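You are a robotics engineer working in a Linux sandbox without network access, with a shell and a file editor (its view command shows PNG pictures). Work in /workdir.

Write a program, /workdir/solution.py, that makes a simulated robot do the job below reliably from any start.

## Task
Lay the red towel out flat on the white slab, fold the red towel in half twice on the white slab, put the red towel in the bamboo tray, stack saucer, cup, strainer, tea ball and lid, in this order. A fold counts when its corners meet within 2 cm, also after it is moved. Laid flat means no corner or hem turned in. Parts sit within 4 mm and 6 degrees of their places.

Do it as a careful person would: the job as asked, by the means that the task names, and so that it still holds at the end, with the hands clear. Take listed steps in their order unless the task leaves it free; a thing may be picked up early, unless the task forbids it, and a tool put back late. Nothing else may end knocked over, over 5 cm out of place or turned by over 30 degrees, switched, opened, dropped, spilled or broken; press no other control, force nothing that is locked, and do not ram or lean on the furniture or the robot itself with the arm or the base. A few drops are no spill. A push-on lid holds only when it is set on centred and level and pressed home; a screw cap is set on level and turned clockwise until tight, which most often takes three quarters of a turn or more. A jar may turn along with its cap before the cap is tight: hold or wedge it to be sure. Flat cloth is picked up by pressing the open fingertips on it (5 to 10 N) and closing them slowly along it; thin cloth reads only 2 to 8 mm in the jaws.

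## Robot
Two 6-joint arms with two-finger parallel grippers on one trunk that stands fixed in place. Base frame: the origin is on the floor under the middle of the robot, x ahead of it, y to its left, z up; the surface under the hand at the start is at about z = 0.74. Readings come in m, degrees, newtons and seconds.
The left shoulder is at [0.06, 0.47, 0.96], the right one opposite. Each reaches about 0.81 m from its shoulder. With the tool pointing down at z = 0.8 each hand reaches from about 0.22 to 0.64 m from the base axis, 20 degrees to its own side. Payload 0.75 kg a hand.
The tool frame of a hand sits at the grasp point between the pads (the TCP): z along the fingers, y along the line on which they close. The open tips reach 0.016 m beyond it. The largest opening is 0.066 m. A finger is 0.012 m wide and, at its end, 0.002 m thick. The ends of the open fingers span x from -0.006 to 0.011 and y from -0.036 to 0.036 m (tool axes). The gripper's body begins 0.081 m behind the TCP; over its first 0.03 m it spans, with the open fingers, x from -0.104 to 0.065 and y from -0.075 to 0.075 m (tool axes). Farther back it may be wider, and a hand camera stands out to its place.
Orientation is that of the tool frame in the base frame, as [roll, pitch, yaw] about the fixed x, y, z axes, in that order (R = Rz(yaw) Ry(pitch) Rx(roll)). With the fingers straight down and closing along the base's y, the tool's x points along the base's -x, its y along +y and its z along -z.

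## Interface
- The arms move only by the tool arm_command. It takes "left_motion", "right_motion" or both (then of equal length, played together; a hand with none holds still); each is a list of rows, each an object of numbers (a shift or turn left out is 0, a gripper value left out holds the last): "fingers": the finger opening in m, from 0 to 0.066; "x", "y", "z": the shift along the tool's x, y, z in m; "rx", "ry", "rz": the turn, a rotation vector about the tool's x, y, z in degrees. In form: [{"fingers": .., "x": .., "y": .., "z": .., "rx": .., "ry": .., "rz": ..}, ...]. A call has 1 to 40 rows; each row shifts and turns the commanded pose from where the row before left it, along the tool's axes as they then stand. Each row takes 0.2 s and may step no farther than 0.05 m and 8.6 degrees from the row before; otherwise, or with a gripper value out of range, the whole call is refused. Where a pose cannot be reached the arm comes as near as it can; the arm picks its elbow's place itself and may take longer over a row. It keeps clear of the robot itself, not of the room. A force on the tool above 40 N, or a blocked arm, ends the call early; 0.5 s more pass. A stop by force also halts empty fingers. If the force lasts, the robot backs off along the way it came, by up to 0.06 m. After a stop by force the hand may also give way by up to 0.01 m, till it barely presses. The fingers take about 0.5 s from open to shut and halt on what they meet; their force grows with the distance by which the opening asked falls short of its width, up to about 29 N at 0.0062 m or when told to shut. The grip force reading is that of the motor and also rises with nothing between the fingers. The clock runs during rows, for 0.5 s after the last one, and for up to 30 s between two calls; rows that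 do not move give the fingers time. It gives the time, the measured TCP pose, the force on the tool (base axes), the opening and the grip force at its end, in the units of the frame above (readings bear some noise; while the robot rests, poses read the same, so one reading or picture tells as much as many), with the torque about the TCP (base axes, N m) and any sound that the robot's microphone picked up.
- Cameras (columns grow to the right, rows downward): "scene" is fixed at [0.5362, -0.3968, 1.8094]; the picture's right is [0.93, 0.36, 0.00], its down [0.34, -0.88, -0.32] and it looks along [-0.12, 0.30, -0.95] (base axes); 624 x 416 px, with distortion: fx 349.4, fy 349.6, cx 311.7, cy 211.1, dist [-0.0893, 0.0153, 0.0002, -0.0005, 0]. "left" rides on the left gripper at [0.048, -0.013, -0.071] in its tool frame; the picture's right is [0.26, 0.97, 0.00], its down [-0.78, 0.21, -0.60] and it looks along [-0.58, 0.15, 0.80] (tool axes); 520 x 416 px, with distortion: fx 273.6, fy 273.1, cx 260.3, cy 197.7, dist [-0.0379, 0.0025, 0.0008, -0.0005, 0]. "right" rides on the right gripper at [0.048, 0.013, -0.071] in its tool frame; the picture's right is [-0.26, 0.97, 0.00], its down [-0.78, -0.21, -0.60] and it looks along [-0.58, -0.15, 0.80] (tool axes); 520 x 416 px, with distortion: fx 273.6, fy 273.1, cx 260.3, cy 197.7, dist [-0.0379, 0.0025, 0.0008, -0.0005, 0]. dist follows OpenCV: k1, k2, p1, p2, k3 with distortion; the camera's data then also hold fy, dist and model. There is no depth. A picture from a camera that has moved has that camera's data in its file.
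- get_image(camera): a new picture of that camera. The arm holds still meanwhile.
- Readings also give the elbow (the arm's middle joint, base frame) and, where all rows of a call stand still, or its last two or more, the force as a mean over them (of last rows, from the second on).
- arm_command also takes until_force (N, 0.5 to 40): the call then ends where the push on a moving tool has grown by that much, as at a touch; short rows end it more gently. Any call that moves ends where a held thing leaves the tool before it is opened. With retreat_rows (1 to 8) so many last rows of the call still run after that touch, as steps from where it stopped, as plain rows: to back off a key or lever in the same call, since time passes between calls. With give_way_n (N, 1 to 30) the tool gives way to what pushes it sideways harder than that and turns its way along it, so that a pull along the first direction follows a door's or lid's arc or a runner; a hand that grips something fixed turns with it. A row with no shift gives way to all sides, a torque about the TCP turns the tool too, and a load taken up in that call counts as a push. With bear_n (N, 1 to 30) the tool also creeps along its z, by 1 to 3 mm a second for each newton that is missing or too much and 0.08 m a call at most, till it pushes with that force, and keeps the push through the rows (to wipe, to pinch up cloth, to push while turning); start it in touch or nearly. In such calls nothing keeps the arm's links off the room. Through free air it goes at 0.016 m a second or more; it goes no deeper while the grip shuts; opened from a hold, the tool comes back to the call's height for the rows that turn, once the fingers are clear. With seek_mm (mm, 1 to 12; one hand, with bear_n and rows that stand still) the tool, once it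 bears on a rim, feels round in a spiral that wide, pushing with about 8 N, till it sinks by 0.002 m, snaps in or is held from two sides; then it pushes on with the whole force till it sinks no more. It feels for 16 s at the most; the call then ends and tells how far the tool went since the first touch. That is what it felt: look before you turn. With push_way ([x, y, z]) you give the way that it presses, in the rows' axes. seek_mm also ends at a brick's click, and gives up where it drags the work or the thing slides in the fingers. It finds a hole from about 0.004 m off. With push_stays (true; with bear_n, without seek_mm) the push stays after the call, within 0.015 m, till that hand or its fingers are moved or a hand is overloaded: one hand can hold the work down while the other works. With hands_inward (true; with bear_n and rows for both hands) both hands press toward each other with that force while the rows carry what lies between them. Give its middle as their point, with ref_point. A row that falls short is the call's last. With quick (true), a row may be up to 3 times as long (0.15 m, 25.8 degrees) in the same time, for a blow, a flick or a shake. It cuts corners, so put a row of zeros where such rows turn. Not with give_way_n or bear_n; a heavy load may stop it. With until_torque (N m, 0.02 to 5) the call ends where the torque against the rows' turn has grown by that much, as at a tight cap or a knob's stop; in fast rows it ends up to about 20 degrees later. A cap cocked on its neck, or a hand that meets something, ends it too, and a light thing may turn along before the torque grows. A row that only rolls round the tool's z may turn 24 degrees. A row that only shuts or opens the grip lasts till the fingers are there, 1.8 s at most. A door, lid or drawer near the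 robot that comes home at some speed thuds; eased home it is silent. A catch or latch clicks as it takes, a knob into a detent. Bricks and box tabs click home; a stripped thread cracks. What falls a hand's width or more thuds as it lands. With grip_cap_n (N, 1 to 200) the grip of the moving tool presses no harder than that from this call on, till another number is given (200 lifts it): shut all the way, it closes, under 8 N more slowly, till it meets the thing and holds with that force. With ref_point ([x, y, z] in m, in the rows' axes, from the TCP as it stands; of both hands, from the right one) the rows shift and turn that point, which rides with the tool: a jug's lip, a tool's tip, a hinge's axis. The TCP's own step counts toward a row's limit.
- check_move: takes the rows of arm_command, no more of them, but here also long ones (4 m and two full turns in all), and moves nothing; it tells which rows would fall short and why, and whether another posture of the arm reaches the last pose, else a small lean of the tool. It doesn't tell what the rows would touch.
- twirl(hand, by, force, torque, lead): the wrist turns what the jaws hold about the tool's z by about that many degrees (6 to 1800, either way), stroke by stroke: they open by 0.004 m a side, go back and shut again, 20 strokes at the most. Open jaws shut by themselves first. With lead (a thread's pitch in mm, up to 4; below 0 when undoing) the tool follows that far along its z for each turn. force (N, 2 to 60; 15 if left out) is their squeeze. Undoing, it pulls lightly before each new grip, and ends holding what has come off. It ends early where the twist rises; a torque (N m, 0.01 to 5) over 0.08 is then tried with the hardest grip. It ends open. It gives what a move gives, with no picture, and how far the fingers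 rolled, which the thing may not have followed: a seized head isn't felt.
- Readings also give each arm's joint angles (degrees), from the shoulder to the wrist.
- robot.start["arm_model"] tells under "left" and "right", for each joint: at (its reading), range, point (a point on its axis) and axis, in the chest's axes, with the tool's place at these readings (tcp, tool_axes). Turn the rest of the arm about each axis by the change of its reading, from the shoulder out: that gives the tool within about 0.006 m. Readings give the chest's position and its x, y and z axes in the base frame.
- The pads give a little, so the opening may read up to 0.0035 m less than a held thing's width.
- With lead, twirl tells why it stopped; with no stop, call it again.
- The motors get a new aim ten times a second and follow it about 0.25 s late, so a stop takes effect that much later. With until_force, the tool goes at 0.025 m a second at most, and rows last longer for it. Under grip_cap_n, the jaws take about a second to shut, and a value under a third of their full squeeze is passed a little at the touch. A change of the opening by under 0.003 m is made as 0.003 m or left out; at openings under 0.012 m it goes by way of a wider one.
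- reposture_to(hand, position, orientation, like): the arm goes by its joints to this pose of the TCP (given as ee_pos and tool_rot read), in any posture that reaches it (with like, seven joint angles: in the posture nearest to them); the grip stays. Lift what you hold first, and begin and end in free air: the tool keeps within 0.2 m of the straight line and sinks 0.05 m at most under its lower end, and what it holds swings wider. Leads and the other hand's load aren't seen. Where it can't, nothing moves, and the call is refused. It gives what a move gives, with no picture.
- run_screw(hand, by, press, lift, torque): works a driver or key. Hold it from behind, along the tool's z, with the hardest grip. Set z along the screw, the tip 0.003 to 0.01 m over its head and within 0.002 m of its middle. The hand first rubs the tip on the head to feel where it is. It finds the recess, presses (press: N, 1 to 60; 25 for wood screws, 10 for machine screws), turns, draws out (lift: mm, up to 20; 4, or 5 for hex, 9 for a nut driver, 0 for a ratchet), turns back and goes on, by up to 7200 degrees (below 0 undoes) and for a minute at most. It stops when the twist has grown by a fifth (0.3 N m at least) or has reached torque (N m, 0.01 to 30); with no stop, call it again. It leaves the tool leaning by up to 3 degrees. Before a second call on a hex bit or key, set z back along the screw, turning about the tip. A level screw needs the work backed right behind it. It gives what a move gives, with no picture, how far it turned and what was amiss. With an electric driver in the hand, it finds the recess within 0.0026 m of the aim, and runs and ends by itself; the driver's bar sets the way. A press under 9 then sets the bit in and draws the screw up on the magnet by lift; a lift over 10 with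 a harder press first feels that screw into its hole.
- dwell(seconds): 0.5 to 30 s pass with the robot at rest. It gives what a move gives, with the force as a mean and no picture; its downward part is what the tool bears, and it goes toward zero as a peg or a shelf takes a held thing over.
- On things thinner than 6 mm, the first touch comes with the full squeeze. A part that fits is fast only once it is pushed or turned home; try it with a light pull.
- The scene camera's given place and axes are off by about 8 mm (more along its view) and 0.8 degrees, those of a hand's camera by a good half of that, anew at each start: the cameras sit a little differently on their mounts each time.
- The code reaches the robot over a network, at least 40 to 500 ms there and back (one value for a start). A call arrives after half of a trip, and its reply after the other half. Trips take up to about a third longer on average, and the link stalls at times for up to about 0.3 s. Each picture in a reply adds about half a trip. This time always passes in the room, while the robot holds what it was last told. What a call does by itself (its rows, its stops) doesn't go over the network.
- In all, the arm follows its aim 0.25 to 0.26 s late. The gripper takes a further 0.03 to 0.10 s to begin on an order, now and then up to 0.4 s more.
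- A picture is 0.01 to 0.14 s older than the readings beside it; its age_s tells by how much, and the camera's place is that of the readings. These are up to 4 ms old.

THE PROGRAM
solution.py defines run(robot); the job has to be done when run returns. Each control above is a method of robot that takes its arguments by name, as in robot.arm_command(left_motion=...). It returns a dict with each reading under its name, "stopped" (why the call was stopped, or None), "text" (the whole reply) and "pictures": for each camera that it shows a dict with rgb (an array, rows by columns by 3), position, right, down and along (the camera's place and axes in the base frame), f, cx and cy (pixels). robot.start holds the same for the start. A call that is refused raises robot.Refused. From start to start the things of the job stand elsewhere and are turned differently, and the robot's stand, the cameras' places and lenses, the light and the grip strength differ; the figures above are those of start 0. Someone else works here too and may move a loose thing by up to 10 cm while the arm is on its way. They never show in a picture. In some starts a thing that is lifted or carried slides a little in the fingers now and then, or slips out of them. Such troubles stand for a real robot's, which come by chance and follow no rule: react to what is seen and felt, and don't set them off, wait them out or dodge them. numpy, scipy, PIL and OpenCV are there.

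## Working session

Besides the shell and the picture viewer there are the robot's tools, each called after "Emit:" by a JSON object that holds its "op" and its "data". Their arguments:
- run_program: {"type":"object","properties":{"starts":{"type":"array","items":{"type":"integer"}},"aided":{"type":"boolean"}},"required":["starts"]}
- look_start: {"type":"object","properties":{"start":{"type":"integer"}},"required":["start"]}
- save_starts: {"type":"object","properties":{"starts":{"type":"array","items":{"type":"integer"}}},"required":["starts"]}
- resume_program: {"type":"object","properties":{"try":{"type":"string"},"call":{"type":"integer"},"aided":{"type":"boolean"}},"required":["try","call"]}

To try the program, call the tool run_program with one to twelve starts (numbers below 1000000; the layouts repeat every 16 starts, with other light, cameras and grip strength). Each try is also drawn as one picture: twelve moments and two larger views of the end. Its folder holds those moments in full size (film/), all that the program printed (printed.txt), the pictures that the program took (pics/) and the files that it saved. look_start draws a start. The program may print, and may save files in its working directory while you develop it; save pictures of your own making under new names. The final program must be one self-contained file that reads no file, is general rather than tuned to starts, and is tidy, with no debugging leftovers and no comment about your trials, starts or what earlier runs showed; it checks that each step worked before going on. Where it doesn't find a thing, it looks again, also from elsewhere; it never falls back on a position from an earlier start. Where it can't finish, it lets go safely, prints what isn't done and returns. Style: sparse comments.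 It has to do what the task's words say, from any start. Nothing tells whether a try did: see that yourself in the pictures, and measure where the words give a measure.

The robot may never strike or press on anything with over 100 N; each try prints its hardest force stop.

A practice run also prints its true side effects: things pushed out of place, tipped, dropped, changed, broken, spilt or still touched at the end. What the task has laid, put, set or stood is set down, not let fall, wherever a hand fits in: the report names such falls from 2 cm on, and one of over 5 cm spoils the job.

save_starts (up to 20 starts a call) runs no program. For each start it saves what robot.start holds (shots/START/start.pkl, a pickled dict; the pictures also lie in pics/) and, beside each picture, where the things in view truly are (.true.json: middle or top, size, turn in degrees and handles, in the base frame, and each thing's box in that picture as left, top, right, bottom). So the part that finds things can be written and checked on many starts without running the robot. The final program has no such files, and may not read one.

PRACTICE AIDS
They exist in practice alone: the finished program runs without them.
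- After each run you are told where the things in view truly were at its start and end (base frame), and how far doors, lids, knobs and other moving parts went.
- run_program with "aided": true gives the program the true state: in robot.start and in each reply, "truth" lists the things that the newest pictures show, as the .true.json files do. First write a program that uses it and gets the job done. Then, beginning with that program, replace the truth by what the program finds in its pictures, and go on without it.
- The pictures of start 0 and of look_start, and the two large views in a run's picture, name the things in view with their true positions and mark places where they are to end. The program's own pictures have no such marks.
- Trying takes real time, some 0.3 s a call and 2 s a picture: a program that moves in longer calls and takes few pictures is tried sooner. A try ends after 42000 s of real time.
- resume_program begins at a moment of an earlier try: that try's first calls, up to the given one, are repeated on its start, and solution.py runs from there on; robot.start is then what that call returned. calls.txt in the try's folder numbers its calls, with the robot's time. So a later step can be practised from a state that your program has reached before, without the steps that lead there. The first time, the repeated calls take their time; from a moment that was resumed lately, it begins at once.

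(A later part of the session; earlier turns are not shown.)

```bash
cd /workdir && cat src/fold.py
```

```text
# ---------------------------------------------------------------- folding

HEM = 0.011       # how far from both edges of a corner the outer fingertip takes the towel


def draw_aside(rig, sheet):
    """Draws the flat towel to where both hands reach its left edge. Gives that edge's ends."""
    shift = sheet.corners[:2, 1].mean() - 0.09
    if shift > 0.012:
        centre = sheet.corners.mean(0)
        slide(rig, (centre, sheet.yaw), (centre - [0, shift, 0], sheet.yaw), {rig.right: (0, -0.15)})
        sheet = Sheet(stand_back(rig, 'slid'))
    return sheet.corners[:2]


def on_hem(rig, middle, yaw, height, apart, lean=10):
    """Both hands on a hem that runs across the heading yaw, leaning apart. The towel hangs longer from the left one."""
    poses = {}
    for h in rig.hands:
        p = at(middle + h.side * apart / 2 * direction(yaw + 90), rig.table + height + h.side * np.interp(height, (0.12, 0.3), (0, SKEW)))
        tilt = height < 0.07 and h.tilt_for(p, yaw) or 0
        poses[h] = p, h.ease(p, turned(-np.radians(lean) * h.side * direction(yaw)) @ tool(yaw, tilt), 1.5)
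    return poses


def take_hem(rig, ends):
    """Grips the edge between these corners by two small pleats. Gives its middle and heading, and the hands' distance."""
    for force in (4, 6, 8):
        middle, yaw, width = edge_between(*ends)
        rig.go({h: (*pose, OPEN) for h, pose in on_hem(rig, middle + 0.01 * direction(yaw), yaw, 0.09, width, 0).items()}, rest=1)
        ends = [see_corner(rig, h, end, yaw)[0] for h, end in zip(rig.hands, ends)]
        middle, yaw, width = edge_between(*ends)
        if abs(width - SHORT) > 0.03:
            break
        if pinch(rig, on_hem(rig, middle + HEM * direction(yaw), yaw, 0.0, width - 2 * HEM - 0.06, 0), 0.06, force):
            return middle, yaw, max(dist(rig.left.tip, rig.right.tip), 0.155) + 0.008
        spread_hem(rig, middle, yaw)
    raise Slip


def spread_hem(rig, middle, yaw):
    """Lets go of the hem: the outer fingertips draw its pleats out till the corners lie on this edge."""
    first = dist(rig.left.tip, rig.right.tip)
    for _ in range(3):
        gaps = np.linspace(min(h.gap for h in rig.hands), (SHORT - 2 * HEM - first) / 2, 6)[1:]
        path = [on_hem(rig, middle + HEM * direction(yaw), yaw, 0.052 * gap - PRESS, first + gap, 6) for gap in gaps]
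        if rig.go({h: [(*poses[h], gap) for poses, gap in zip(path, gaps)] for h in rig.hands}, free=False):
            break
    for h in rig.hands: print('   opened', h.name, ((h.tip - h.goal[0]) @ np.array([direction(yaw), direction(yaw + 90), UP]).T * 1000).round(1), h.gap)
    layers(rig, 'opened', middle, yaw)
    rig.go({h: (h.tip + 0.06 * UP,) for h in rig.hands}, step=0.02)


def swing(rig, hold, middle, yaw, height, apart):
    """Takes the edge from which the towel hangs to this place and heading."""
    start, first, _ = edge_between(rig.left.tip, rig.right.tip)
    draw(rig, [hold(rig, start + share * (middle - start), first + share * wrap(yaw - first), height, apart)
               for share in (0.25, 0.5, 0.75, 1)], step=0.02, rest=3, free=False)


def follow(rig, hold, origin, yaw, apart, path, step):
    """Leads the held edge along this path of (way ahead of origin, height, the jaws' turn)."""
    draw(rig, [hold(rig, origin + ahead * direction(yaw), yaw, height, apart, *turn) for ahead, height, *turn in path], step=step, rest=1, free=False)


def release_edge(rig, yaw):
    rig.go({h: [(None, None, 0.012), (None, None, 0.024), (h.goal[0] + 0.06 * UP,),
                (h.goal[0] + 0.11 * UP + 0.06 * h.side * direction(yaw + 90),)] for h in rig.hands}, step=0.015, free=False)


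SKEW, PRESS = 0.013, 0.002
def first_fold(rig, sheet):
    """Hangs the towel up by a short edge, lays its other end down, and brings the held edge back onto that."""
    middle, yaw, apart = take_hem(rig, draw_aside(rig, sheet))
    layers(rig, 'taken', middle, yaw)
    follow(rig, on_hem, middle, yaw, apart, [(0.02, 0.08), (0.05, 0.2), (0.08, 0.42)], 0.02)
    for _ in range(3):
        yaw = 30.0
        tail = np.array([max(rig.slab[0] - 0.19, 0.3), 0.03, rig.table]) + SHORT / 2 * direction(yaw - 90)
        swing(rig, on_hem, tail - 0.085 * direction(yaw), yaw, 0.42, apart)
        layers(rig, 'hang', tail, yaw)
        for leg in [[(-0.085, 0.37), (-0.05, 0.345)], [(-0.01, 0.325), (0.045, 0.3)], [(0.115, 0.26)], [(0.16, 0.2)]]:
            follow(rig, on_hem, tail, yaw, apart, leg, 0.016)
            layers(rig, 'land', tail, yaw)
        follow(rig, on_hem, tail, yaw, apart, [(0.155, 0.15), (0.1, 0.1), (0.055, 0.07)], 0.016)
        seen = [see_corner(rig, h, tail + h.side * SHORT / 2 * direction(yaw + 90), yaw, 'tail1') for h in rig.hands]
        tail, yaw, width = edge_between(seen[0][0], seen[1][0])
        layers(rig, 'tail', tail, yaw)
        follow(rig, on_hem, tail, yaw, apart, [(0.03, 0.045)], 0.012)
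        seen = [see_corner(rig, h, point, yaw, 'over1') for h, (point, _, _) in zip(rig.hands, seen)]
        tail, yaw, width = edge_between(seen[0][0], seen[1][0])
        if min(seen[0][2], seen[1][2]) > 20 and abs(width - SHORT) < 0.015:
            break
        follow(rig, on_hem, tail, yaw, apart, [(0.08, 0.2), (0.05, 0.42)], 0.025)
    else:
        raise Slip
    apart = dist(rig.left.tip, rig.right.tip)
    follow(rig, on_hem, tail, yaw, apart, [(HEM + 0.005, 0.025, 6), (HEM, 0.014, 6)], 0.008)
    rig.settle(rig.hands, 0.002, height=0.004)
    follow(rig, on_hem, tail, yaw, apart, [(HEM, -PRESS, 6)], 0.006)
    layers(rig, 'down', tail, yaw)
    for h in rig.hands: rig.look(h, 'down1')
    spread_hem(rig, tail, yaw)
    close_look(rig, 'fold1', tail, yaw, width)
    sheet = Sheet(stand_back(rig, 'fold1'), (SHORT, LONG / 2), yaw)
    layers(rig, 'RESULT fold1', tail, yaw, False)
    if abs(sheet.share - 1) > 0.1 or np.abs(sheet.lack).max() > 0.025:
        raise Slip
    return sheet


def on_side(rig, middle, yaw, height, apart, roll=0):
    """Both hands with their jaws across a side that runs across the heading yaw, rolled alike toward it."""
    spots = {h: at(middle + h.side * apart / 2 * direction(yaw + 90), rig.table + height) for h in rig.hands}
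    for roll in np.radians(np.arange(roll, 50)):
        poses = {h: (p, turned(roll * direction(yaw - 90)) @ tool(yaw + 90, -22 if h is rig.left else 6)) for h, p in spots.items()}
        if rig.left.reaches(*poses[rig.left], 4):
            break
    return {h: (p, h.ease(p, R, 1.5)) for h, (p, R) in poses.items()}


def pleat(rig, poses, force):
    """Shuts the fingers through poses(gap, height), pressing them on the table."""
    hands = list(poses(0.06, 0))
    rig.go({h: [(*poses(0.06, height)[h], 0.06) for height in (0.05, 0.018)] for h in hands})
    rig.settle(hands, 0.002)
    rig.go(poses(0.06, 0.001), step=0.005, free=False)
    for _ in range(4):
        tracks, first = {h: [] for h in hands}, max(h.gap for h in hands)
        for gap in np.linspace(first, 0.014, int(first / 0.008) + 1):
            for h, pose in poses(gap, 0).items():
                h.aim = h.inverse(*pose, h.aim + h.offset) - h.offset
                tracks[h].append((h.pushing(force[h]), gap))
        if rig.send(tracks, free=False):
            break
    for h in hands: print('   pleat', h.name, h.gap, ((h.tip - poses(0.014, 0)[h][0]) @ poses(0.014, 0)[h][1] * 1000).round(1), h.force); rig.look(h, 'y')
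    for _ in range(3):
        if rig.go({h: [(*pose, 0)] * 2 for h, pose in poses(0.01, 0).items()}, free=False):
            break
    return all(holds(h) for h in hands)


V = dict(IN=0.053, d=0.002, f=(1.5, 4), lead=0.5, R=0.035, L=0.018, far=0.3)
def take_side(rig, ends):
    middle, yaw, width = edge_between(*ends)
    rig.go({h: (*pose, OPEN) for h, pose in on_side(rig, middle + 0.01 * direction(yaw), yaw, 0.08, width - 0.04).items()}, rest=1)
    middle, yaw, width = edge_between(*(see_corner(rig, h, end, yaw)[0] for h, end in zip(rig.hands, ends)))
    apart = width - V['R'] - V['L']
    middle = middle + V['IN'] * direction(yaw) + (V['R'] - V['L']) / 2 * direction(yaw + 90)
    if not pleat(rig, lambda gap, height: on_side(rig, middle - gap / 2 * direction(yaw), yaw, height, apart, min(np.degrees(V['d'] / gap), 12)),
                 {h: f * (V['lead'] * direction(yaw) - UP) for h, f in zip(rig.hands, V['f'])}):
        raise Slip
    return middle - 0.007 * direction(yaw), yaw, apart


def second_fold(rig, sheet):
    """The same across the first fold. The double hem is stiff, so it is landed at a slant and drawn out."""
    middle, yaw, apart = take_side(rig, sheet.corners[:2])
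    layers(rig, 'taken', middle, yaw)
    follow(rig, on_side, middle, yaw, apart, [(0.002, 0.02, 8), (0.02, 0.06)], 0.012)
    layers(rig, 'up', middle, yaw)
    follow(rig, on_side, middle, yaw, apart, [(0.055, 0.14), (0.09, 0.21), (0.1, 0.3)], 0.015)
    start, yaw = np.array([0.29, 0.085, rig.table]), -35.0
    swing(rig, on_side, start, yaw, 0.3, apart)
    layers(rig, 'hang', start, yaw)
    far = V['far']
    for leg in [[(0, 0.25), (0.045, 0.216)], [(0.104, 0.178)], [(0.16, 0.165)], [(0.2, 0.165)], [(far - 0.06, 0.165)], [(far - 0.02, 0.13), (far, 0.085)]]:
        follow(rig, on_side, start, yaw, apart, leg, 0.012)
        layers(rig, 'land', start, yaw); rig.look(rig.right, 'z')
    follow(rig, on_side, start, yaw, apart, [(far - 0.035, 0.06)], 0.012)
    layers(rig, 'tail', start, yaw)
    c = mine(rig, truth(rig, reply=rig.seen)['own_corners']); corner = at(c[np.argsort(c[:, 2])[:2]].mean(0), rig.table)
    tail = corner + (apart / 2 + V['R'] - 0.005) * direction(yaw + 90)
    for leg in [(0.11, 0.055), (0.075, 0.042)]:
        follow(rig, on_side, tail, yaw, apart, [leg], 0.012)
        rig.look(rig.right, 'over2'); rig.look(rig.left, 'over2'); layers(rig, 'over', corner, yaw, False)
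    follow(rig, on_side, tail, yaw, apart, [(0.05, 0.022), (0.046, 0.007)], 0.01)
    layers(rig, 'down', corner, yaw); rig.look(rig.right, 'x')
    for leg in [[(0.046, 0.007, 0.012), (0.046, 0.007, 0.024), (0.046, 0.007, 0.04), (0.046, 0.04, 0.04)], [(0.034, 0.036, 0.04), (0.03, 0.02, 0.04), (0.024, 0.008, 0.04), (0.024, 0.002, 0.04)], [(0.024, 0.05, 0.04)]]:
        rig.go({h: [(*on_side(rig, tail + (ahead - gap / 2) * direction(yaw), yaw, height, apart)[h], gap) for ahead, height, gap in leg] for h in rig.hands}, step=0.008, free=False)
        layers(rig, 'opened', corner, yaw); rig.look(rig.right, 'x')
    park(rig, [rig.left]); hover(rig, {rig.right: corner + 0.03 * direction(yaw + 45)})
    sheet = Sheet(stand_back(rig, 'fold2'), (LONG / 2, SHORT / 2), yaw)
    layers(rig, 'RESULT fold2', corner, yaw, False)
    if abs(sheet.share - 1) > 0.2 or np.abs(sheet.lack).max() > 0.035:
        raise Slip
    return sheet


def take_spine(rig, packet):
    """Grips the middle of the second fold: one fingertip stays on the packet and the other comes in low. Gives the place."""
    h, way = rig.right, direction(packet.yaw)
    middle = at(packet.corners[[0, 3]].mean(0), rig.table)
    rig.go({h: (middle + 0.1 * UP, h.ease(middle + 0.1 * UP, tool(packet.yaw + 90)), OPEN)}, rest=1)
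    rim = Top(rig.look(h, 'spine'), middle + 0.008 * UP, 0.13, 0.0008).rim - middle
    out = (rim @ way)[(np.abs(rim @ way) < 0.03) & (np.abs(rim @ direction(packet.yaw + 90)) < 0.04)]
    if len(out) < 20:
        raise Slip
    inner = middle + (np.median(out) - 0.042) * way
    R = h.ease(inner + 0.026 * way, tool(packet.yaw + 90), 6)

    def pose(gap, height=0.0):
        return inner + gap / 2 * way + height * UP, turned(min(0.007 / gap, 0.35) * direction(packet.yaw + 90)) @ R, gap

    rig.go({h: [pose(0.052, 0.06), pose(0.052, 0.025)]})
    rig.settle([h], 0.002)
    rig.go({h: pose(0.052)}, step=0.006, free=False)
    for _ in range(3):
        if rig.go({h: [pose(gap) for gap in np.linspace(max(h.gap, 0.014), 0.014, 7)[1:]] + [(pose(0.008, 0.002)[0], None, 0)] * 2}, free=False):
            break
    print('  spine gap', h.gap)
    if not holds(h):
        raise Slip
    return inner


def stow(rig, packet):
    """Draws the packet by its spine into the tray."""
    h, (centre, yaw) = rig.right, find_tray(rig)
    start, way, back = take_spine(rig, packet), direction(packet.yaw), direction(yaw + 90)
    end = centre - 0.05 * back
    guides = np.array([start + 0.015 * way, start + 0.06 * way, end + 0.28 * back, end + 0.15 * back])
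    draw(rig, [{h: (guides[0] + 0.035 * UP,)}], step=0.008, free=False)
    path = [(np.array([(1 - u) ** 3, 3 * u * (1 - u) ** 2, 3 * u * u * (1 - u), u ** 3]) @ guides + 0.036 * UP, (1 - u) * (packet.yaw + 90) + u * yaw)
            for u in np.linspace(0, 1, 7)[1:]]
    draw(rig, [{h: (p, h.ease(p, tool(turn)))} for p, turn in path], step=0.015, free=False)
    layers(rig, 'dragged', centre, yaw - 90)
    draw(rig, [{h: (end + behind * back + height * UP,)} for behind, height in ((0.08, 0.036), (0.03, 0.03), (0, 0.02), (0, 0.012))], step=0.01, free=False)
    let_go(rig, [h])
    hover(rig, {h: centre + [-0.09, 0.06, 0]})
    Sheet(stand_back(rig, 'stowed'), (LONG / 2, SHORT / 2), yaw - 90)
    layers(rig, 'RESULT stowed', centre, yaw - 90, False)
```

```bash
cd /workdir && cat src/base.py src/cloth.py
```

```text
from functools import cached_property

import numpy as np
import cv2
from scipy import ndimage, optimize
from scipy.spatial.transform import Rotation as Rot

TIP = np.array([0.003, 0.0, 0.016])     # middle of the fingertips, tool axes
UPPER, FORE, WRIST = np.array([0.0595, 0.0, 0.3]), 0.3, 0.2
LOW = np.radians([-170, -100, 24, -170, 16, -172])
HIGH = np.radians([170, 68, 174, 170, 123, 172])
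BAND = np.radians([0.12, 0.7, 0.4, 0.25, 0.22, 0.15])      # how far friction holds a joint behind its order
STIFF = np.array([45.0, 160, 140, 12, 35, 12])              # N m a radian
BODY_BALLS = [(x, y, -0.089, 0.017) for x in (-0.014, 0.014) for y in (-0.06, -0.03, 0, 0.03, 0.06)] + \
             [(-0.085, 0, -0.115, 0.031), (-0.045, 0, -0.125, 0.02), (0, 0, -0.125, 0.032), (0, 0, -0.16, 0.032)]
FINGER_BALLS = [(0.003, 0.001, 0.011, 0.006), (0.002, 0.005, -0.004, 0.011), (0.001, 0.008, -0.027, 0.018), (0, 0.008, -0.055, 0.027)]
OPEN = 0.066
SLAB = (0.4, 0.5)
UP = np.array([0.0, 0.0, 1.0])


class Trouble(Exception):
    pass


class Slip(Exception):
    pass


# ---------------------------------------------------------------- geometry

def unit(v):
    v = np.asarray(v, float)
    return v / max(np.linalg.norm(v), 1e-9)


def dist(a, b):
    return float(np.linalg.norm(np.asarray(a)[:2] - np.asarray(b)[:2]))


def heading(v):
    return np.degrees(np.arctan2(v[1], v[0]))


def direction(deg):
    return np.array([np.cos(np.radians(deg)), np.sin(np.radians(deg)), 0.0])


def wrap(angle, period=360.0):
    return (angle + period / 2) % period - period / 2


def at(p, z):
    return np.array([p[0], p[1], z], float)


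def about_y(a):
    c, s = np.cos(a), np.sin(a)
    return np.array([[c, 0, s], [0, 1, 0], [-s, 0, c]])


def about_z(a):
    c, s = np.cos(a), np.sin(a)
    return np.array([[c, -s, 0], [s, c, 0], [0, 0, 1]])


def turned(vector):
    return cv2.Rodrigues(np.array(vector, float))[0]


def turn_between(Ra, Rb):
    return Rot.from_matrix(Ra.T @ Rb).as_rotvec()


def tool(yaw, tilt=0.0, spin=0.0):
    """Fingers down, leaning by tilt toward the heading yaw and closing across it, then spun about their own axis."""
    return about_z(np.radians(yaw)) @ about_y(np.radians(180 - tilt)) @ about_z(np.radians(spin))


# ---------------------------------------------------------------- arms

class Hand:
    """Poses are those of the fingertips' middle; joint vectors are in radians, without the offsets the motors don't see."""

    def __init__(self, name, start):
        self.name, self.side = name, 1.0 if name == 'left' else -1.0
        self.shoulder = np.array(start['chest position'], float) + start['arm_model'][name]['point'][1]
        self.offset, self.shift = np.zeros(6), np.zeros(3)
        self.mount = self.load = None
        self.read(start)
        self.order = self.aim = self.slack = self.q

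    def links(self, q):
        upper = about_z(q[0]) @ about_y(q[1])
        fore = upper @ about_y(q[2])
        R = fore @ about_z(q[3]) @ about_y(q[4]) @ about_z(q[5])
        elbow = self.shoulder + self.shift + upper @ UPPER
        wrist = elbow + FORE * fore[:, 2]
        return elbow, wrist, wrist + WRIST * R[:, 2], R

    def forward(self, q):
        _, _, tcp, R = self.links(q)
        return tcp + R @ TIP, R

    def inverse(self, tip, R, near):
        w = tip - R @ TIP - WRIST * R[:, 2] - self.shoulder - self.shift
        upper, crook = np.linalg.norm(UPPER), np.arctan2(UPPER[0], UPPER[2])
        bend = np.arccos(np.clip((w @ w - upper ** 2 - FORE ** 2) / (2 * upper * FORE), -1, 1))
        rise = np.arctan2(np.hypot(w[0], w[1]), w[2]) - np.arctan2(FORE * np.sin(bend), upper + FORE * np.cos(bend))
        arm = [np.arctan2(w[1], w[0]), rise - crook, bend + crook]
        M = (about_z(arm[0]) @ about_y(arm[1] + arm[2])).T @ R
        a, b, c = np.arctan2(M[1, 2], M[0, 2]), np.arccos(np.clip(M[2, 2], -1, 1)), np.arctan2(M[2, 1], -M[2, 0])
        return near + wrap(np.array(arm + [a, b, c]) - near, 2 * np.pi)

    def read(self, reply):
        n, s = self.name, -self.side
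        j = reply[n + '_joint angles']
        R = Rot.from_euler('xyz', reply[n + '_tool_rot'], degrees=True).as_matrix()
        rough = np.radians([s * j[0], j[1], j[3], s * j[4], j[5], s * j[6]])
        fine = self.inverse(reply[n + '_ee_pos'] + self.shift + R @ TIP, R, rough)
        self.q = fine if np.abs(fine - rough).max() < 0.01 else rough
        self.gap, self.force = reply[n + '_finger_gap'], np.array(reply[n + '_ft_force'], float)

    def order_for(self, aim, gain=1.0):
        """The order that brings the joints to aim: friction holds each a dead band behind its order, at slack."""
        change = aim - self.slack
        moves = np.abs(change) > 0.15 * BAND
        self.slack = np.where(moves, self.slack + change, self.slack)
        self.order = np.where(moves, self.slack + np.sign(change) * BAND - (1 - gain) * change, self.order)
        self.aim = aim
        return self.order

    def row(self, a, b):
        (_, _, p, R), (_, _, p2, R2) = self.links(a), self.links(b)
        return [*map(float, R.T @ (p2 - p)), *map(float, np.degrees(turn_between(R, R2)))]

    def pushing(self, force):
        """The aim at which the soft joints push with this force where the fingertips are held up."""
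        tip = self.forward(self.aim)[0]
        return self.aim + np.array([(self.forward(self.aim + 1e-4 * e)[0] - tip) @ force for e in np.eye(6)]) / 1e-4 / STIFF

    @property
    def pose(self):
        return self.forward(self.q + self.offset)

    @property
    def tip(self):
        return self.pose[0]

    @property
    def goal(self):
        return self.forward(self.aim + self.offset)

    def bearing(self, p):
        return heading(np.asarray(p)[:2] - self.shoulder[:2])

    def reaches(self, tip, R, spare=0.0):
        q = self.inverse(np.asarray(tip, float), R, np.array([0, 0, 1, 0, 1.0, 0]))
        return bool(np.all(q > LOW + np.radians(spare)) and np.all(q < HIGH - np.radians(spare)))

    def tilt_for(self, tip, yaw, wish=0.0):
        """The tilt nearest to wish with which tip is reached with ease, or None."""
        tilts = sorted(np.arange(-45.0, 80.0), key=lambda t: abs(t - wish))
        return next((t for t in tilts if self.reaches(tip, tool(yaw, t), 4)), None)

    def lean(self, tip, yaw=None, wish=0.0):
        yaw = self.bearing(tip) if yaw is None else yaw
        tilt = self.tilt_for(tip, yaw, wish)
        if tilt is None:
            raise Trouble(f'the {self.name} hand does not reach {np.round(tip, 2)}')
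        return tool(yaw, tilt)

    def ease(self, tip, R, spare=4.0):
        """R, leant toward or away from the shoulder by as little as the reach needs."""
        axis = np.cross(direction(self.bearing(tip)), UP)
        for tilt in sorted(np.radians(np.arange(-60.0, 80.0, 2)), key=abs):
            if self.reaches(tip, turned(tilt * axis) @ R, spare):
                return turned(tilt * axis) @ R
        raise Trouble(f'the {self.name} hand does not reach {np.round(tip, 2)}')

    def balls(self, tip, R, gap=OPEN):
        """Centres and radii of balls that fill the hand and the forearm."""
        fingers = [(x, s * (gap / 2 + y), z, r) for s in (-1, 1) for x, y, z, r in FINGER_BALLS]
        own = np.array(BODY_BALLS + fingers + [(0.05, -0.013 * self.side, -0.073, 0.017)])
        elbow, wrist, tcp, _ = self.links(self.inverse(np.asarray(tip, float), R, np.array([0, 0, 1, 0, 1.0, 0])))
        return np.r_[tcp + own[:, :3] @ R.T, np.linspace(wrist, elbow, 7)], np.r_[own[:, 3], [0.035] * 7]


def space(a, b):
    """Least distance between two sets of balls."""
    return float((np.linalg.norm(a[0][:, None] - b[0], axis=2) - a[1][:, None] - b[1]).min())


class Rig:
    def __init__(self, robot):
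        self.robot = robot
        self.left, self.right = Hand('left', robot.start), Hand('right', robot.start)
        self.hands = (self.left, self.right)
        self.last = robot.start
        self.table = 0.74
        self.scene = self.slab = self.slab_yaw = self.border = None
        self.white = {}

    def send(self, tracks, free=True, gain=1.0, **options):
        """tracks: hand -> [(joints, opening)], one a row. True if all rows were played."""
        rows = {h: [] for h in tracks}
        for steps in zip(*tracks.values()):
            before = {h: h.order for h in tracks}
            moves = {h: h.order_for(aim, gain) - before[h] for h, (aim, _) in zip(tracks, steps)}
            sizes = [np.linalg.norm(np.reshape(h.row(before[h], h.order), (2, 3)), axis=1) for h in tracks]
            n = int(np.max(sizes / np.array([0.045, 7.8]))) + 1
            for h, (_, opening) in zip(tracks, steps):
                for k in range(n):
                    row = dict(zip(('x', 'y', 'z', 'rx', 'ry', 'rz'), h.row(before[h] + moves[h] * k / n, before[h] + moves[h] * (k + 1) / n)))
                    rows[h].append(row if opening is None else dict(row, fingers=float(np.clip(opening, 0, OPEN))))
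        played = True
        for k in range(0, len(rows[h]), 40):
            if played:
                self.last = self.robot.arm_command(**{h.name + '_motion': r[k:k + 40] for h, r in rows.items()}, **options)
                played = not (self.last['stopped'] or 'short by' in self.last['text'])
        for h in self.hands:
            h.read(self.last)
        for h in tracks:
            if not played:
                h.order = h.aim = h.slack = h.q
            elif free:
                h.order, h.slack = h.order + h.q - h.slack, h.q
        return played

    def go(self, goals, step=0.03, turn=6.0, rest=0, **options):
        """goals: hand -> (tip, rotation, opening) or a list of such; None keeps a value. The hands move together."""
        goals = {h: g if isinstance(g, list) else [g] for h, g in goals.items()}
        tracks = {h: [] for h in goals}
        now = {h: h.goal for h in goals}
        for k in range(len(next(iter(goals.values())))):
            legs, n = {}, 1
            for h, g in goals.items():
                tip, R, opening = (tuple(g[k]) + (None, None))[:3]
                tip, R = now[h][0] if tip is None else np.asarray(tip, float), now[h][1] if R is None else R
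                legs[h] = (*now[h], tip, turn_between(now[h][1], R), opening)
                n = max(n, np.linalg.norm(tip - now[h][0]) / step, np.degrees(np.linalg.norm(legs[h][3])) / turn)
                now[h] = (tip, R)
            n = int(np.ceil(n - 1e-6))
            for h, (a, Ra, b, w, opening) in legs.items():
                for i in range(1, n + 1):
                    near, tip = (tracks[h][-1][0] if tracks[h] else h.aim) + h.offset, a + (b - a) * i / n
                    q = h.inverse(tip, h.ease(tip, Ra @ turned(w * i / n), 0), near)
                    tracks[h].append((q - h.offset, opening))
        return self.send({h: t + [t[-1]] * rest for h, t in tracks.items()}, **options)

    def settle(self, hands, within=0.0015, tries=3, height=None):
        """Repeats the last aim till the fingertips are there, within that much aside and that height."""
        for _ in range(tries):
            off = [h for h in hands if dist(h.tip, h.goal[0]) > within or abs(h.tip[2] - h.goal[0][2]) > (height or within)]
            if off:
                self.send({h: [(h.aim, None)] * 2 for h in off}, gain=0.5)

    def fingers(self, hands, opening, **options):
        """Moves only the fingers, and waits till they stand."""
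        for _ in range(6):
            before = [h.gap for h in hands]
            self.last = self.robot.arm_command(**{h.name + '_motion': [{'fingers': float(opening)}] for h in hands}, **options)
            for h in self.hands:
                h.read(self.last)
            if all(abs(h.gap - gap) < 0.0004 or abs(h.gap - opening) < 0.001 for h, gap in zip(hands, before)):
                break

    def picture(self, camera):
        self.seen = self.robot.get_image(camera=camera)
        return self.seen['pictures'][camera]

    def look(self, hand=None):
        return self.place(View(self.picture(hand.name if hand else 'scene'), hand))

    def place(self, view):
        hand = view.hand
        if self.scene is None:
            return view
        view.white = self.white[hand]
        view.clear = np.ones(view.rgb.shape[:2], np.uint8)
        if hand:
            _, _, tcp, R = hand.links(hand.q + hand.offset)
            view.p, view.R = tcp + R @ hand.mount[0], R @ hand.mount[1]
            view.clear[hand.fingers] = 0
        else:
            view.p, view.R = self.scene
        return view


# ---------------------------------------------------------------- seeing the towel

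LONG, SHORT = 0.39, 0.27


def redness(rgb):
    r, g, b = np.moveaxis(rgb, -1, 0)
    return (r - g - 1.35 * np.maximum(g - b, 0)) / (r + 0.08)


class Top:
    """What a view shows of a level square, as seen from above: rows run along x, columns along y."""

    def __init__(self, view, centre, half, step):
        self.view, self.step, self.origin = view, step, np.asarray(centre, float) - [half, half, 0]
        n = int(2 * half / step)
        pixels = view.pixels(self.places(np.stack(np.meshgrid(np.arange(n), np.arange(n)), -1))).astype(np.float32)
        self.rgb = cv2.remap(view.rgb, pixels, None, cv2.INTER_LINEAR).astype(np.float32) / view.white
        self.seen = cv2.remap(view.clear, pixels, None, cv2.INTER_NEAREST) > 0

    @cached_property
    def open(self):
        return self.shaped(self.seen, cv2.MORPH_ERODE, 0.008)

    @cached_property
    def red(self):
        return redness(self.rgb)

    @cached_property
    def cloth(self):
        pink = self.shaped((self.red > 0.075) & (self.rgb[..., 0] - self.rgb[..., 1] > 0.03) & self.seen, cv2.MORPH_OPEN, 0.002)
        red = self.shaped(pink & (self.red > 0.3), cv2.MORPH_OPEN, 0.004)
        return ndimage.binary_fill_holes(ndimage.binary_propagation(red, mask=self.shaped(pink, cv2.MORPH_CLOSE, 0.012)))

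    @cached_property
    def points(self):
        return self.places(np.argwhere(self.cloth)[:, ::-1])

    @cached_property
    def rim(self):
        """Points of the cloth's outline where it is in plain view."""
        return np.concatenate([line[self.value(self.open, line) > 0.99] for line in self.outlines()] + [np.zeros((0, 3))])

    def shaped(self, mask, how, width):
        n = int(width / self.step) | 1
        disc = cv2.getStructuringElement(cv2.MORPH_ELLIPSE, (n, n))
        return cv2.morphologyEx(mask.astype(np.uint8), how, disc, borderType=cv2.BORDER_CONSTANT, borderValue=0) > 0

    def places(self, pixels):
        pixels = np.asarray(pixels, float)
        return self.origin + self.step * np.stack([pixels[..., 1], pixels[..., 0], 0 * pixels[..., 0]], -1)

    def pixels(self, places):
        return (np.asarray(places, float) - self.origin)[..., 1::-1] / self.step

    def value(self, image, places):
        return sample(image.astype(np.float32), self.pixels(places))

    def outlines(self):
        """Of each piece of cloth, counter-clockwise, a point a millimetre."""
        for line in cv2.findContours(self.cloth.astype(np.uint8), cv2.RETR_EXTERNAL, cv2.CHAIN_APPROX_NONE)[0]:
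            if cv2.contourArea(line) * self.step ** 2 > 5e-4:
                line = self.places(ndimage.gaussian_filter1d(line[:, 0].astype(float), 0.8, axis=0, mode='wrap'))
                line = np.r_[line, line[:1]]
                way = np.r_[0, np.cumsum(np.linalg.norm(np.diff(line, axis=0), axis=1))]
                yield np.array([np.interp(np.arange(0, way[-1], 0.001), way, k) for k in line.T]).T

    def grain(self, places):
        """Heading of the stripes there, up to a quarter turn, and how clear it is."""
        smooth = cv2.GaussianBlur(self.red, (0, 0), 0.0008 / self.step)
        slope = self.value(cv2.Sobel(smooth, -1, 0, 1), places) + 1j * self.value(cv2.Sobel(smooth, -1, 1, 0), places)
        total = np.sum(slope ** 4 / (np.abs(slope) ** 2 + 1e-9))
        return np.degrees(np.angle(total)) / 4, abs(total) / (np.sum(np.abs(slope) ** 2) + 1e-9)


def angles_of(line, span):
    """The inner angle at each point of an outline, between the points that many before and after it."""
    ahead, behind = np.roll(line, -span, 0) - line, np.roll(line, span, 0) - line
    return np.degrees(np.arctan2(np.cross(ahead, behind)[:, 2], np.sum(ahead * behind, 1))) % 360


def straight(points):
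    """Middle and direction of the line through the points, and how far they stray from it."""
    middle = points.mean(0)
    way = np.linalg.svd(points - middle)[2][0]
    way *= np.sign(way @ (points[-1] - points[0]))
    return middle, way, float(np.sqrt(np.mean(np.cross(points - middle, way)[:, 2] ** 2)))


class Corner:
    """Where two straight edges of the outline meet. flaw is under 1 for a corner of the towel; ear is how much of its tip is missing."""

    def __init__(self, top, line, k):
        legs = [line[(k + s * np.arange(16, 46)) % len(line)] for s in (1, -1)]
        legs = [leg[top.value(top.open, leg) > 0.99] for leg in legs]
        self.flaw, self.point = np.inf, line[k]
        if min(map(len, legs)) < 12:
            return
        (p, a, bent_a), (q, b, bent_b) = map(straight, legs)
        self.point = p + a * np.cross(q - p, b)[2] / (np.cross(a, b)[2] + 1e-9)
        self.edges, self.inward = (a, b), unit(a + b)
        self.ear = float(np.linalg.norm(line - self.point, axis=1).min())
        steps = np.arange(0.008, 0.05, 0.001)
        inside = self.point + steps[:, None, None] * a + steps[:, None] * b
        grain, clear = top.grain(inside[top.value(top.cloth & top.open, inside) > 0.99])
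        self.flaws = np.array([abs(np.degrees(np.arccos(np.clip(a @ b, -1, 1))) - 90) / 20, max(bent_a, bent_b) / 0.002, self.ear / 0.022,
                               abs(wrap(grain - heading(self.inward) - 45, 90)) / 14, (1 - clear) / 0.7])
        self.flaw = float(self.flaws.max() + 0.1 * self.flaws.sum()) / 1.3


def find_corners(top):
    found = []
    for line in top.outlines():
        angle = angles_of(line, 28)
        peaks = (angle < 135) & (angle == ndimage.minimum_filter1d(angle, 35, mode='wrap')) & (top.value(top.open, line) > 0.99)
        found += [Corner(top, line, k) for k in np.nonzero(peaks)[0]]
    return sorted((c for c in found if c.flaw < 3), key=lambda c: c.flaw)


def box_of(top):
    """Corners of the least rectangle round the cloth, counter-clockwise."""
    box = np.array([at(p, top.origin[2]) for p in cv2.boxPoints(cv2.minAreaRect(top.points[:, :2].astype(np.float32)))])
    return box if np.cross(box[1] - box[0], box[2] - box[1])[2] > 0 else box[::-1]


class Sheet:
    """The cloth as a four-cornered shape of this size (across, along the heading about yaw).

    Corners run counter-clockwise from the far left one, and each side follows its corner."""

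    def __init__(self, top, size=(LONG, SHORT), yaw=0.0):
        line, box = max(top.outlines(), key=len), box_of(top)
        self.share = len(top.points) * top.step ** 2 / np.prod(size)
        self.yaw = yaw + wrap(heading(box[1] - box[0]) - yaw, 90)
        ends = [int(np.argmax(line @ direction(self.yaw + turn))) for turn in (45, 135, 225, 315)]
        sides = [np.roll(line, -a, 0)[:(b - a) % len(line) + 1] - line[a] for a, b in zip(ends, np.roll(ends, -1))]
        self.corners, self.angles = line[ends], ndimage.minimum_filter1d(angles_of(line, 20), 9, mode='wrap')[ends]
        self.lack = np.tile(size[::-1], 2) - [np.linalg.norm(side[-1]) for side in sides]
        self.dents = np.array([np.abs(np.cross(side, unit(side[-1]))[:, 2]).max() for side in sides])
        print('   sheet %.3f yaw %.0f' % (self.share, self.yaw), self.angles.round(), (self.lack * 1000).round(), (self.dents * 1000).round())


def fit_corner(top, guess, yaw, side, reach=0.1):
    """The right angle near guess at the left (side 1) or right end of an edge from which the cloth lies toward about yaw.

    Gives its point, that heading, and how much of its legs is seen."""
    spots = top.rim[np.linalg.norm(top.rim - guess, axis=1) < 0.2] - guess
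    steps = np.arange(-0.06, 0.06, 0.001)
    best = (0.0, guess, yaw)
    for a in yaw + np.arange(-26, 27, 2):
        axes = np.array([direction(a), direction(a - 90 * side)])
        s, t = (spots @ axes.T).T
        ds, dt = s - steps[:, None], t - steps[:, None]
        near = [np.clip(1 - np.abs(d) / 0.003, 0, 1) for d in (ds, dt)]
        rear, flank = near[0] @ between(dt, 0, reach).T, between(ds, 0, 0.045) @ near[1].T
        beyond = between(ds, -0.03, -0.004) @ between(dt, -0.02, 0.04).T + between(ds, -0.004, 0.03) @ between(dt, -0.02, -0.004).T
        score = np.sqrt(rear * flank) - 0.5 * beyond
        i, j = np.unravel_index(score.argmax(), score.shape)
        if score[i, j] > best[0]:
            best = (score[i, j], at(guess + np.array([steps[i], steps[j]]) @ axes, guess[2]), a)
    return best[1], best[2], best[0]


def between(values, low, high):
    return ((values > low) & (values < high)).astype(float)
```

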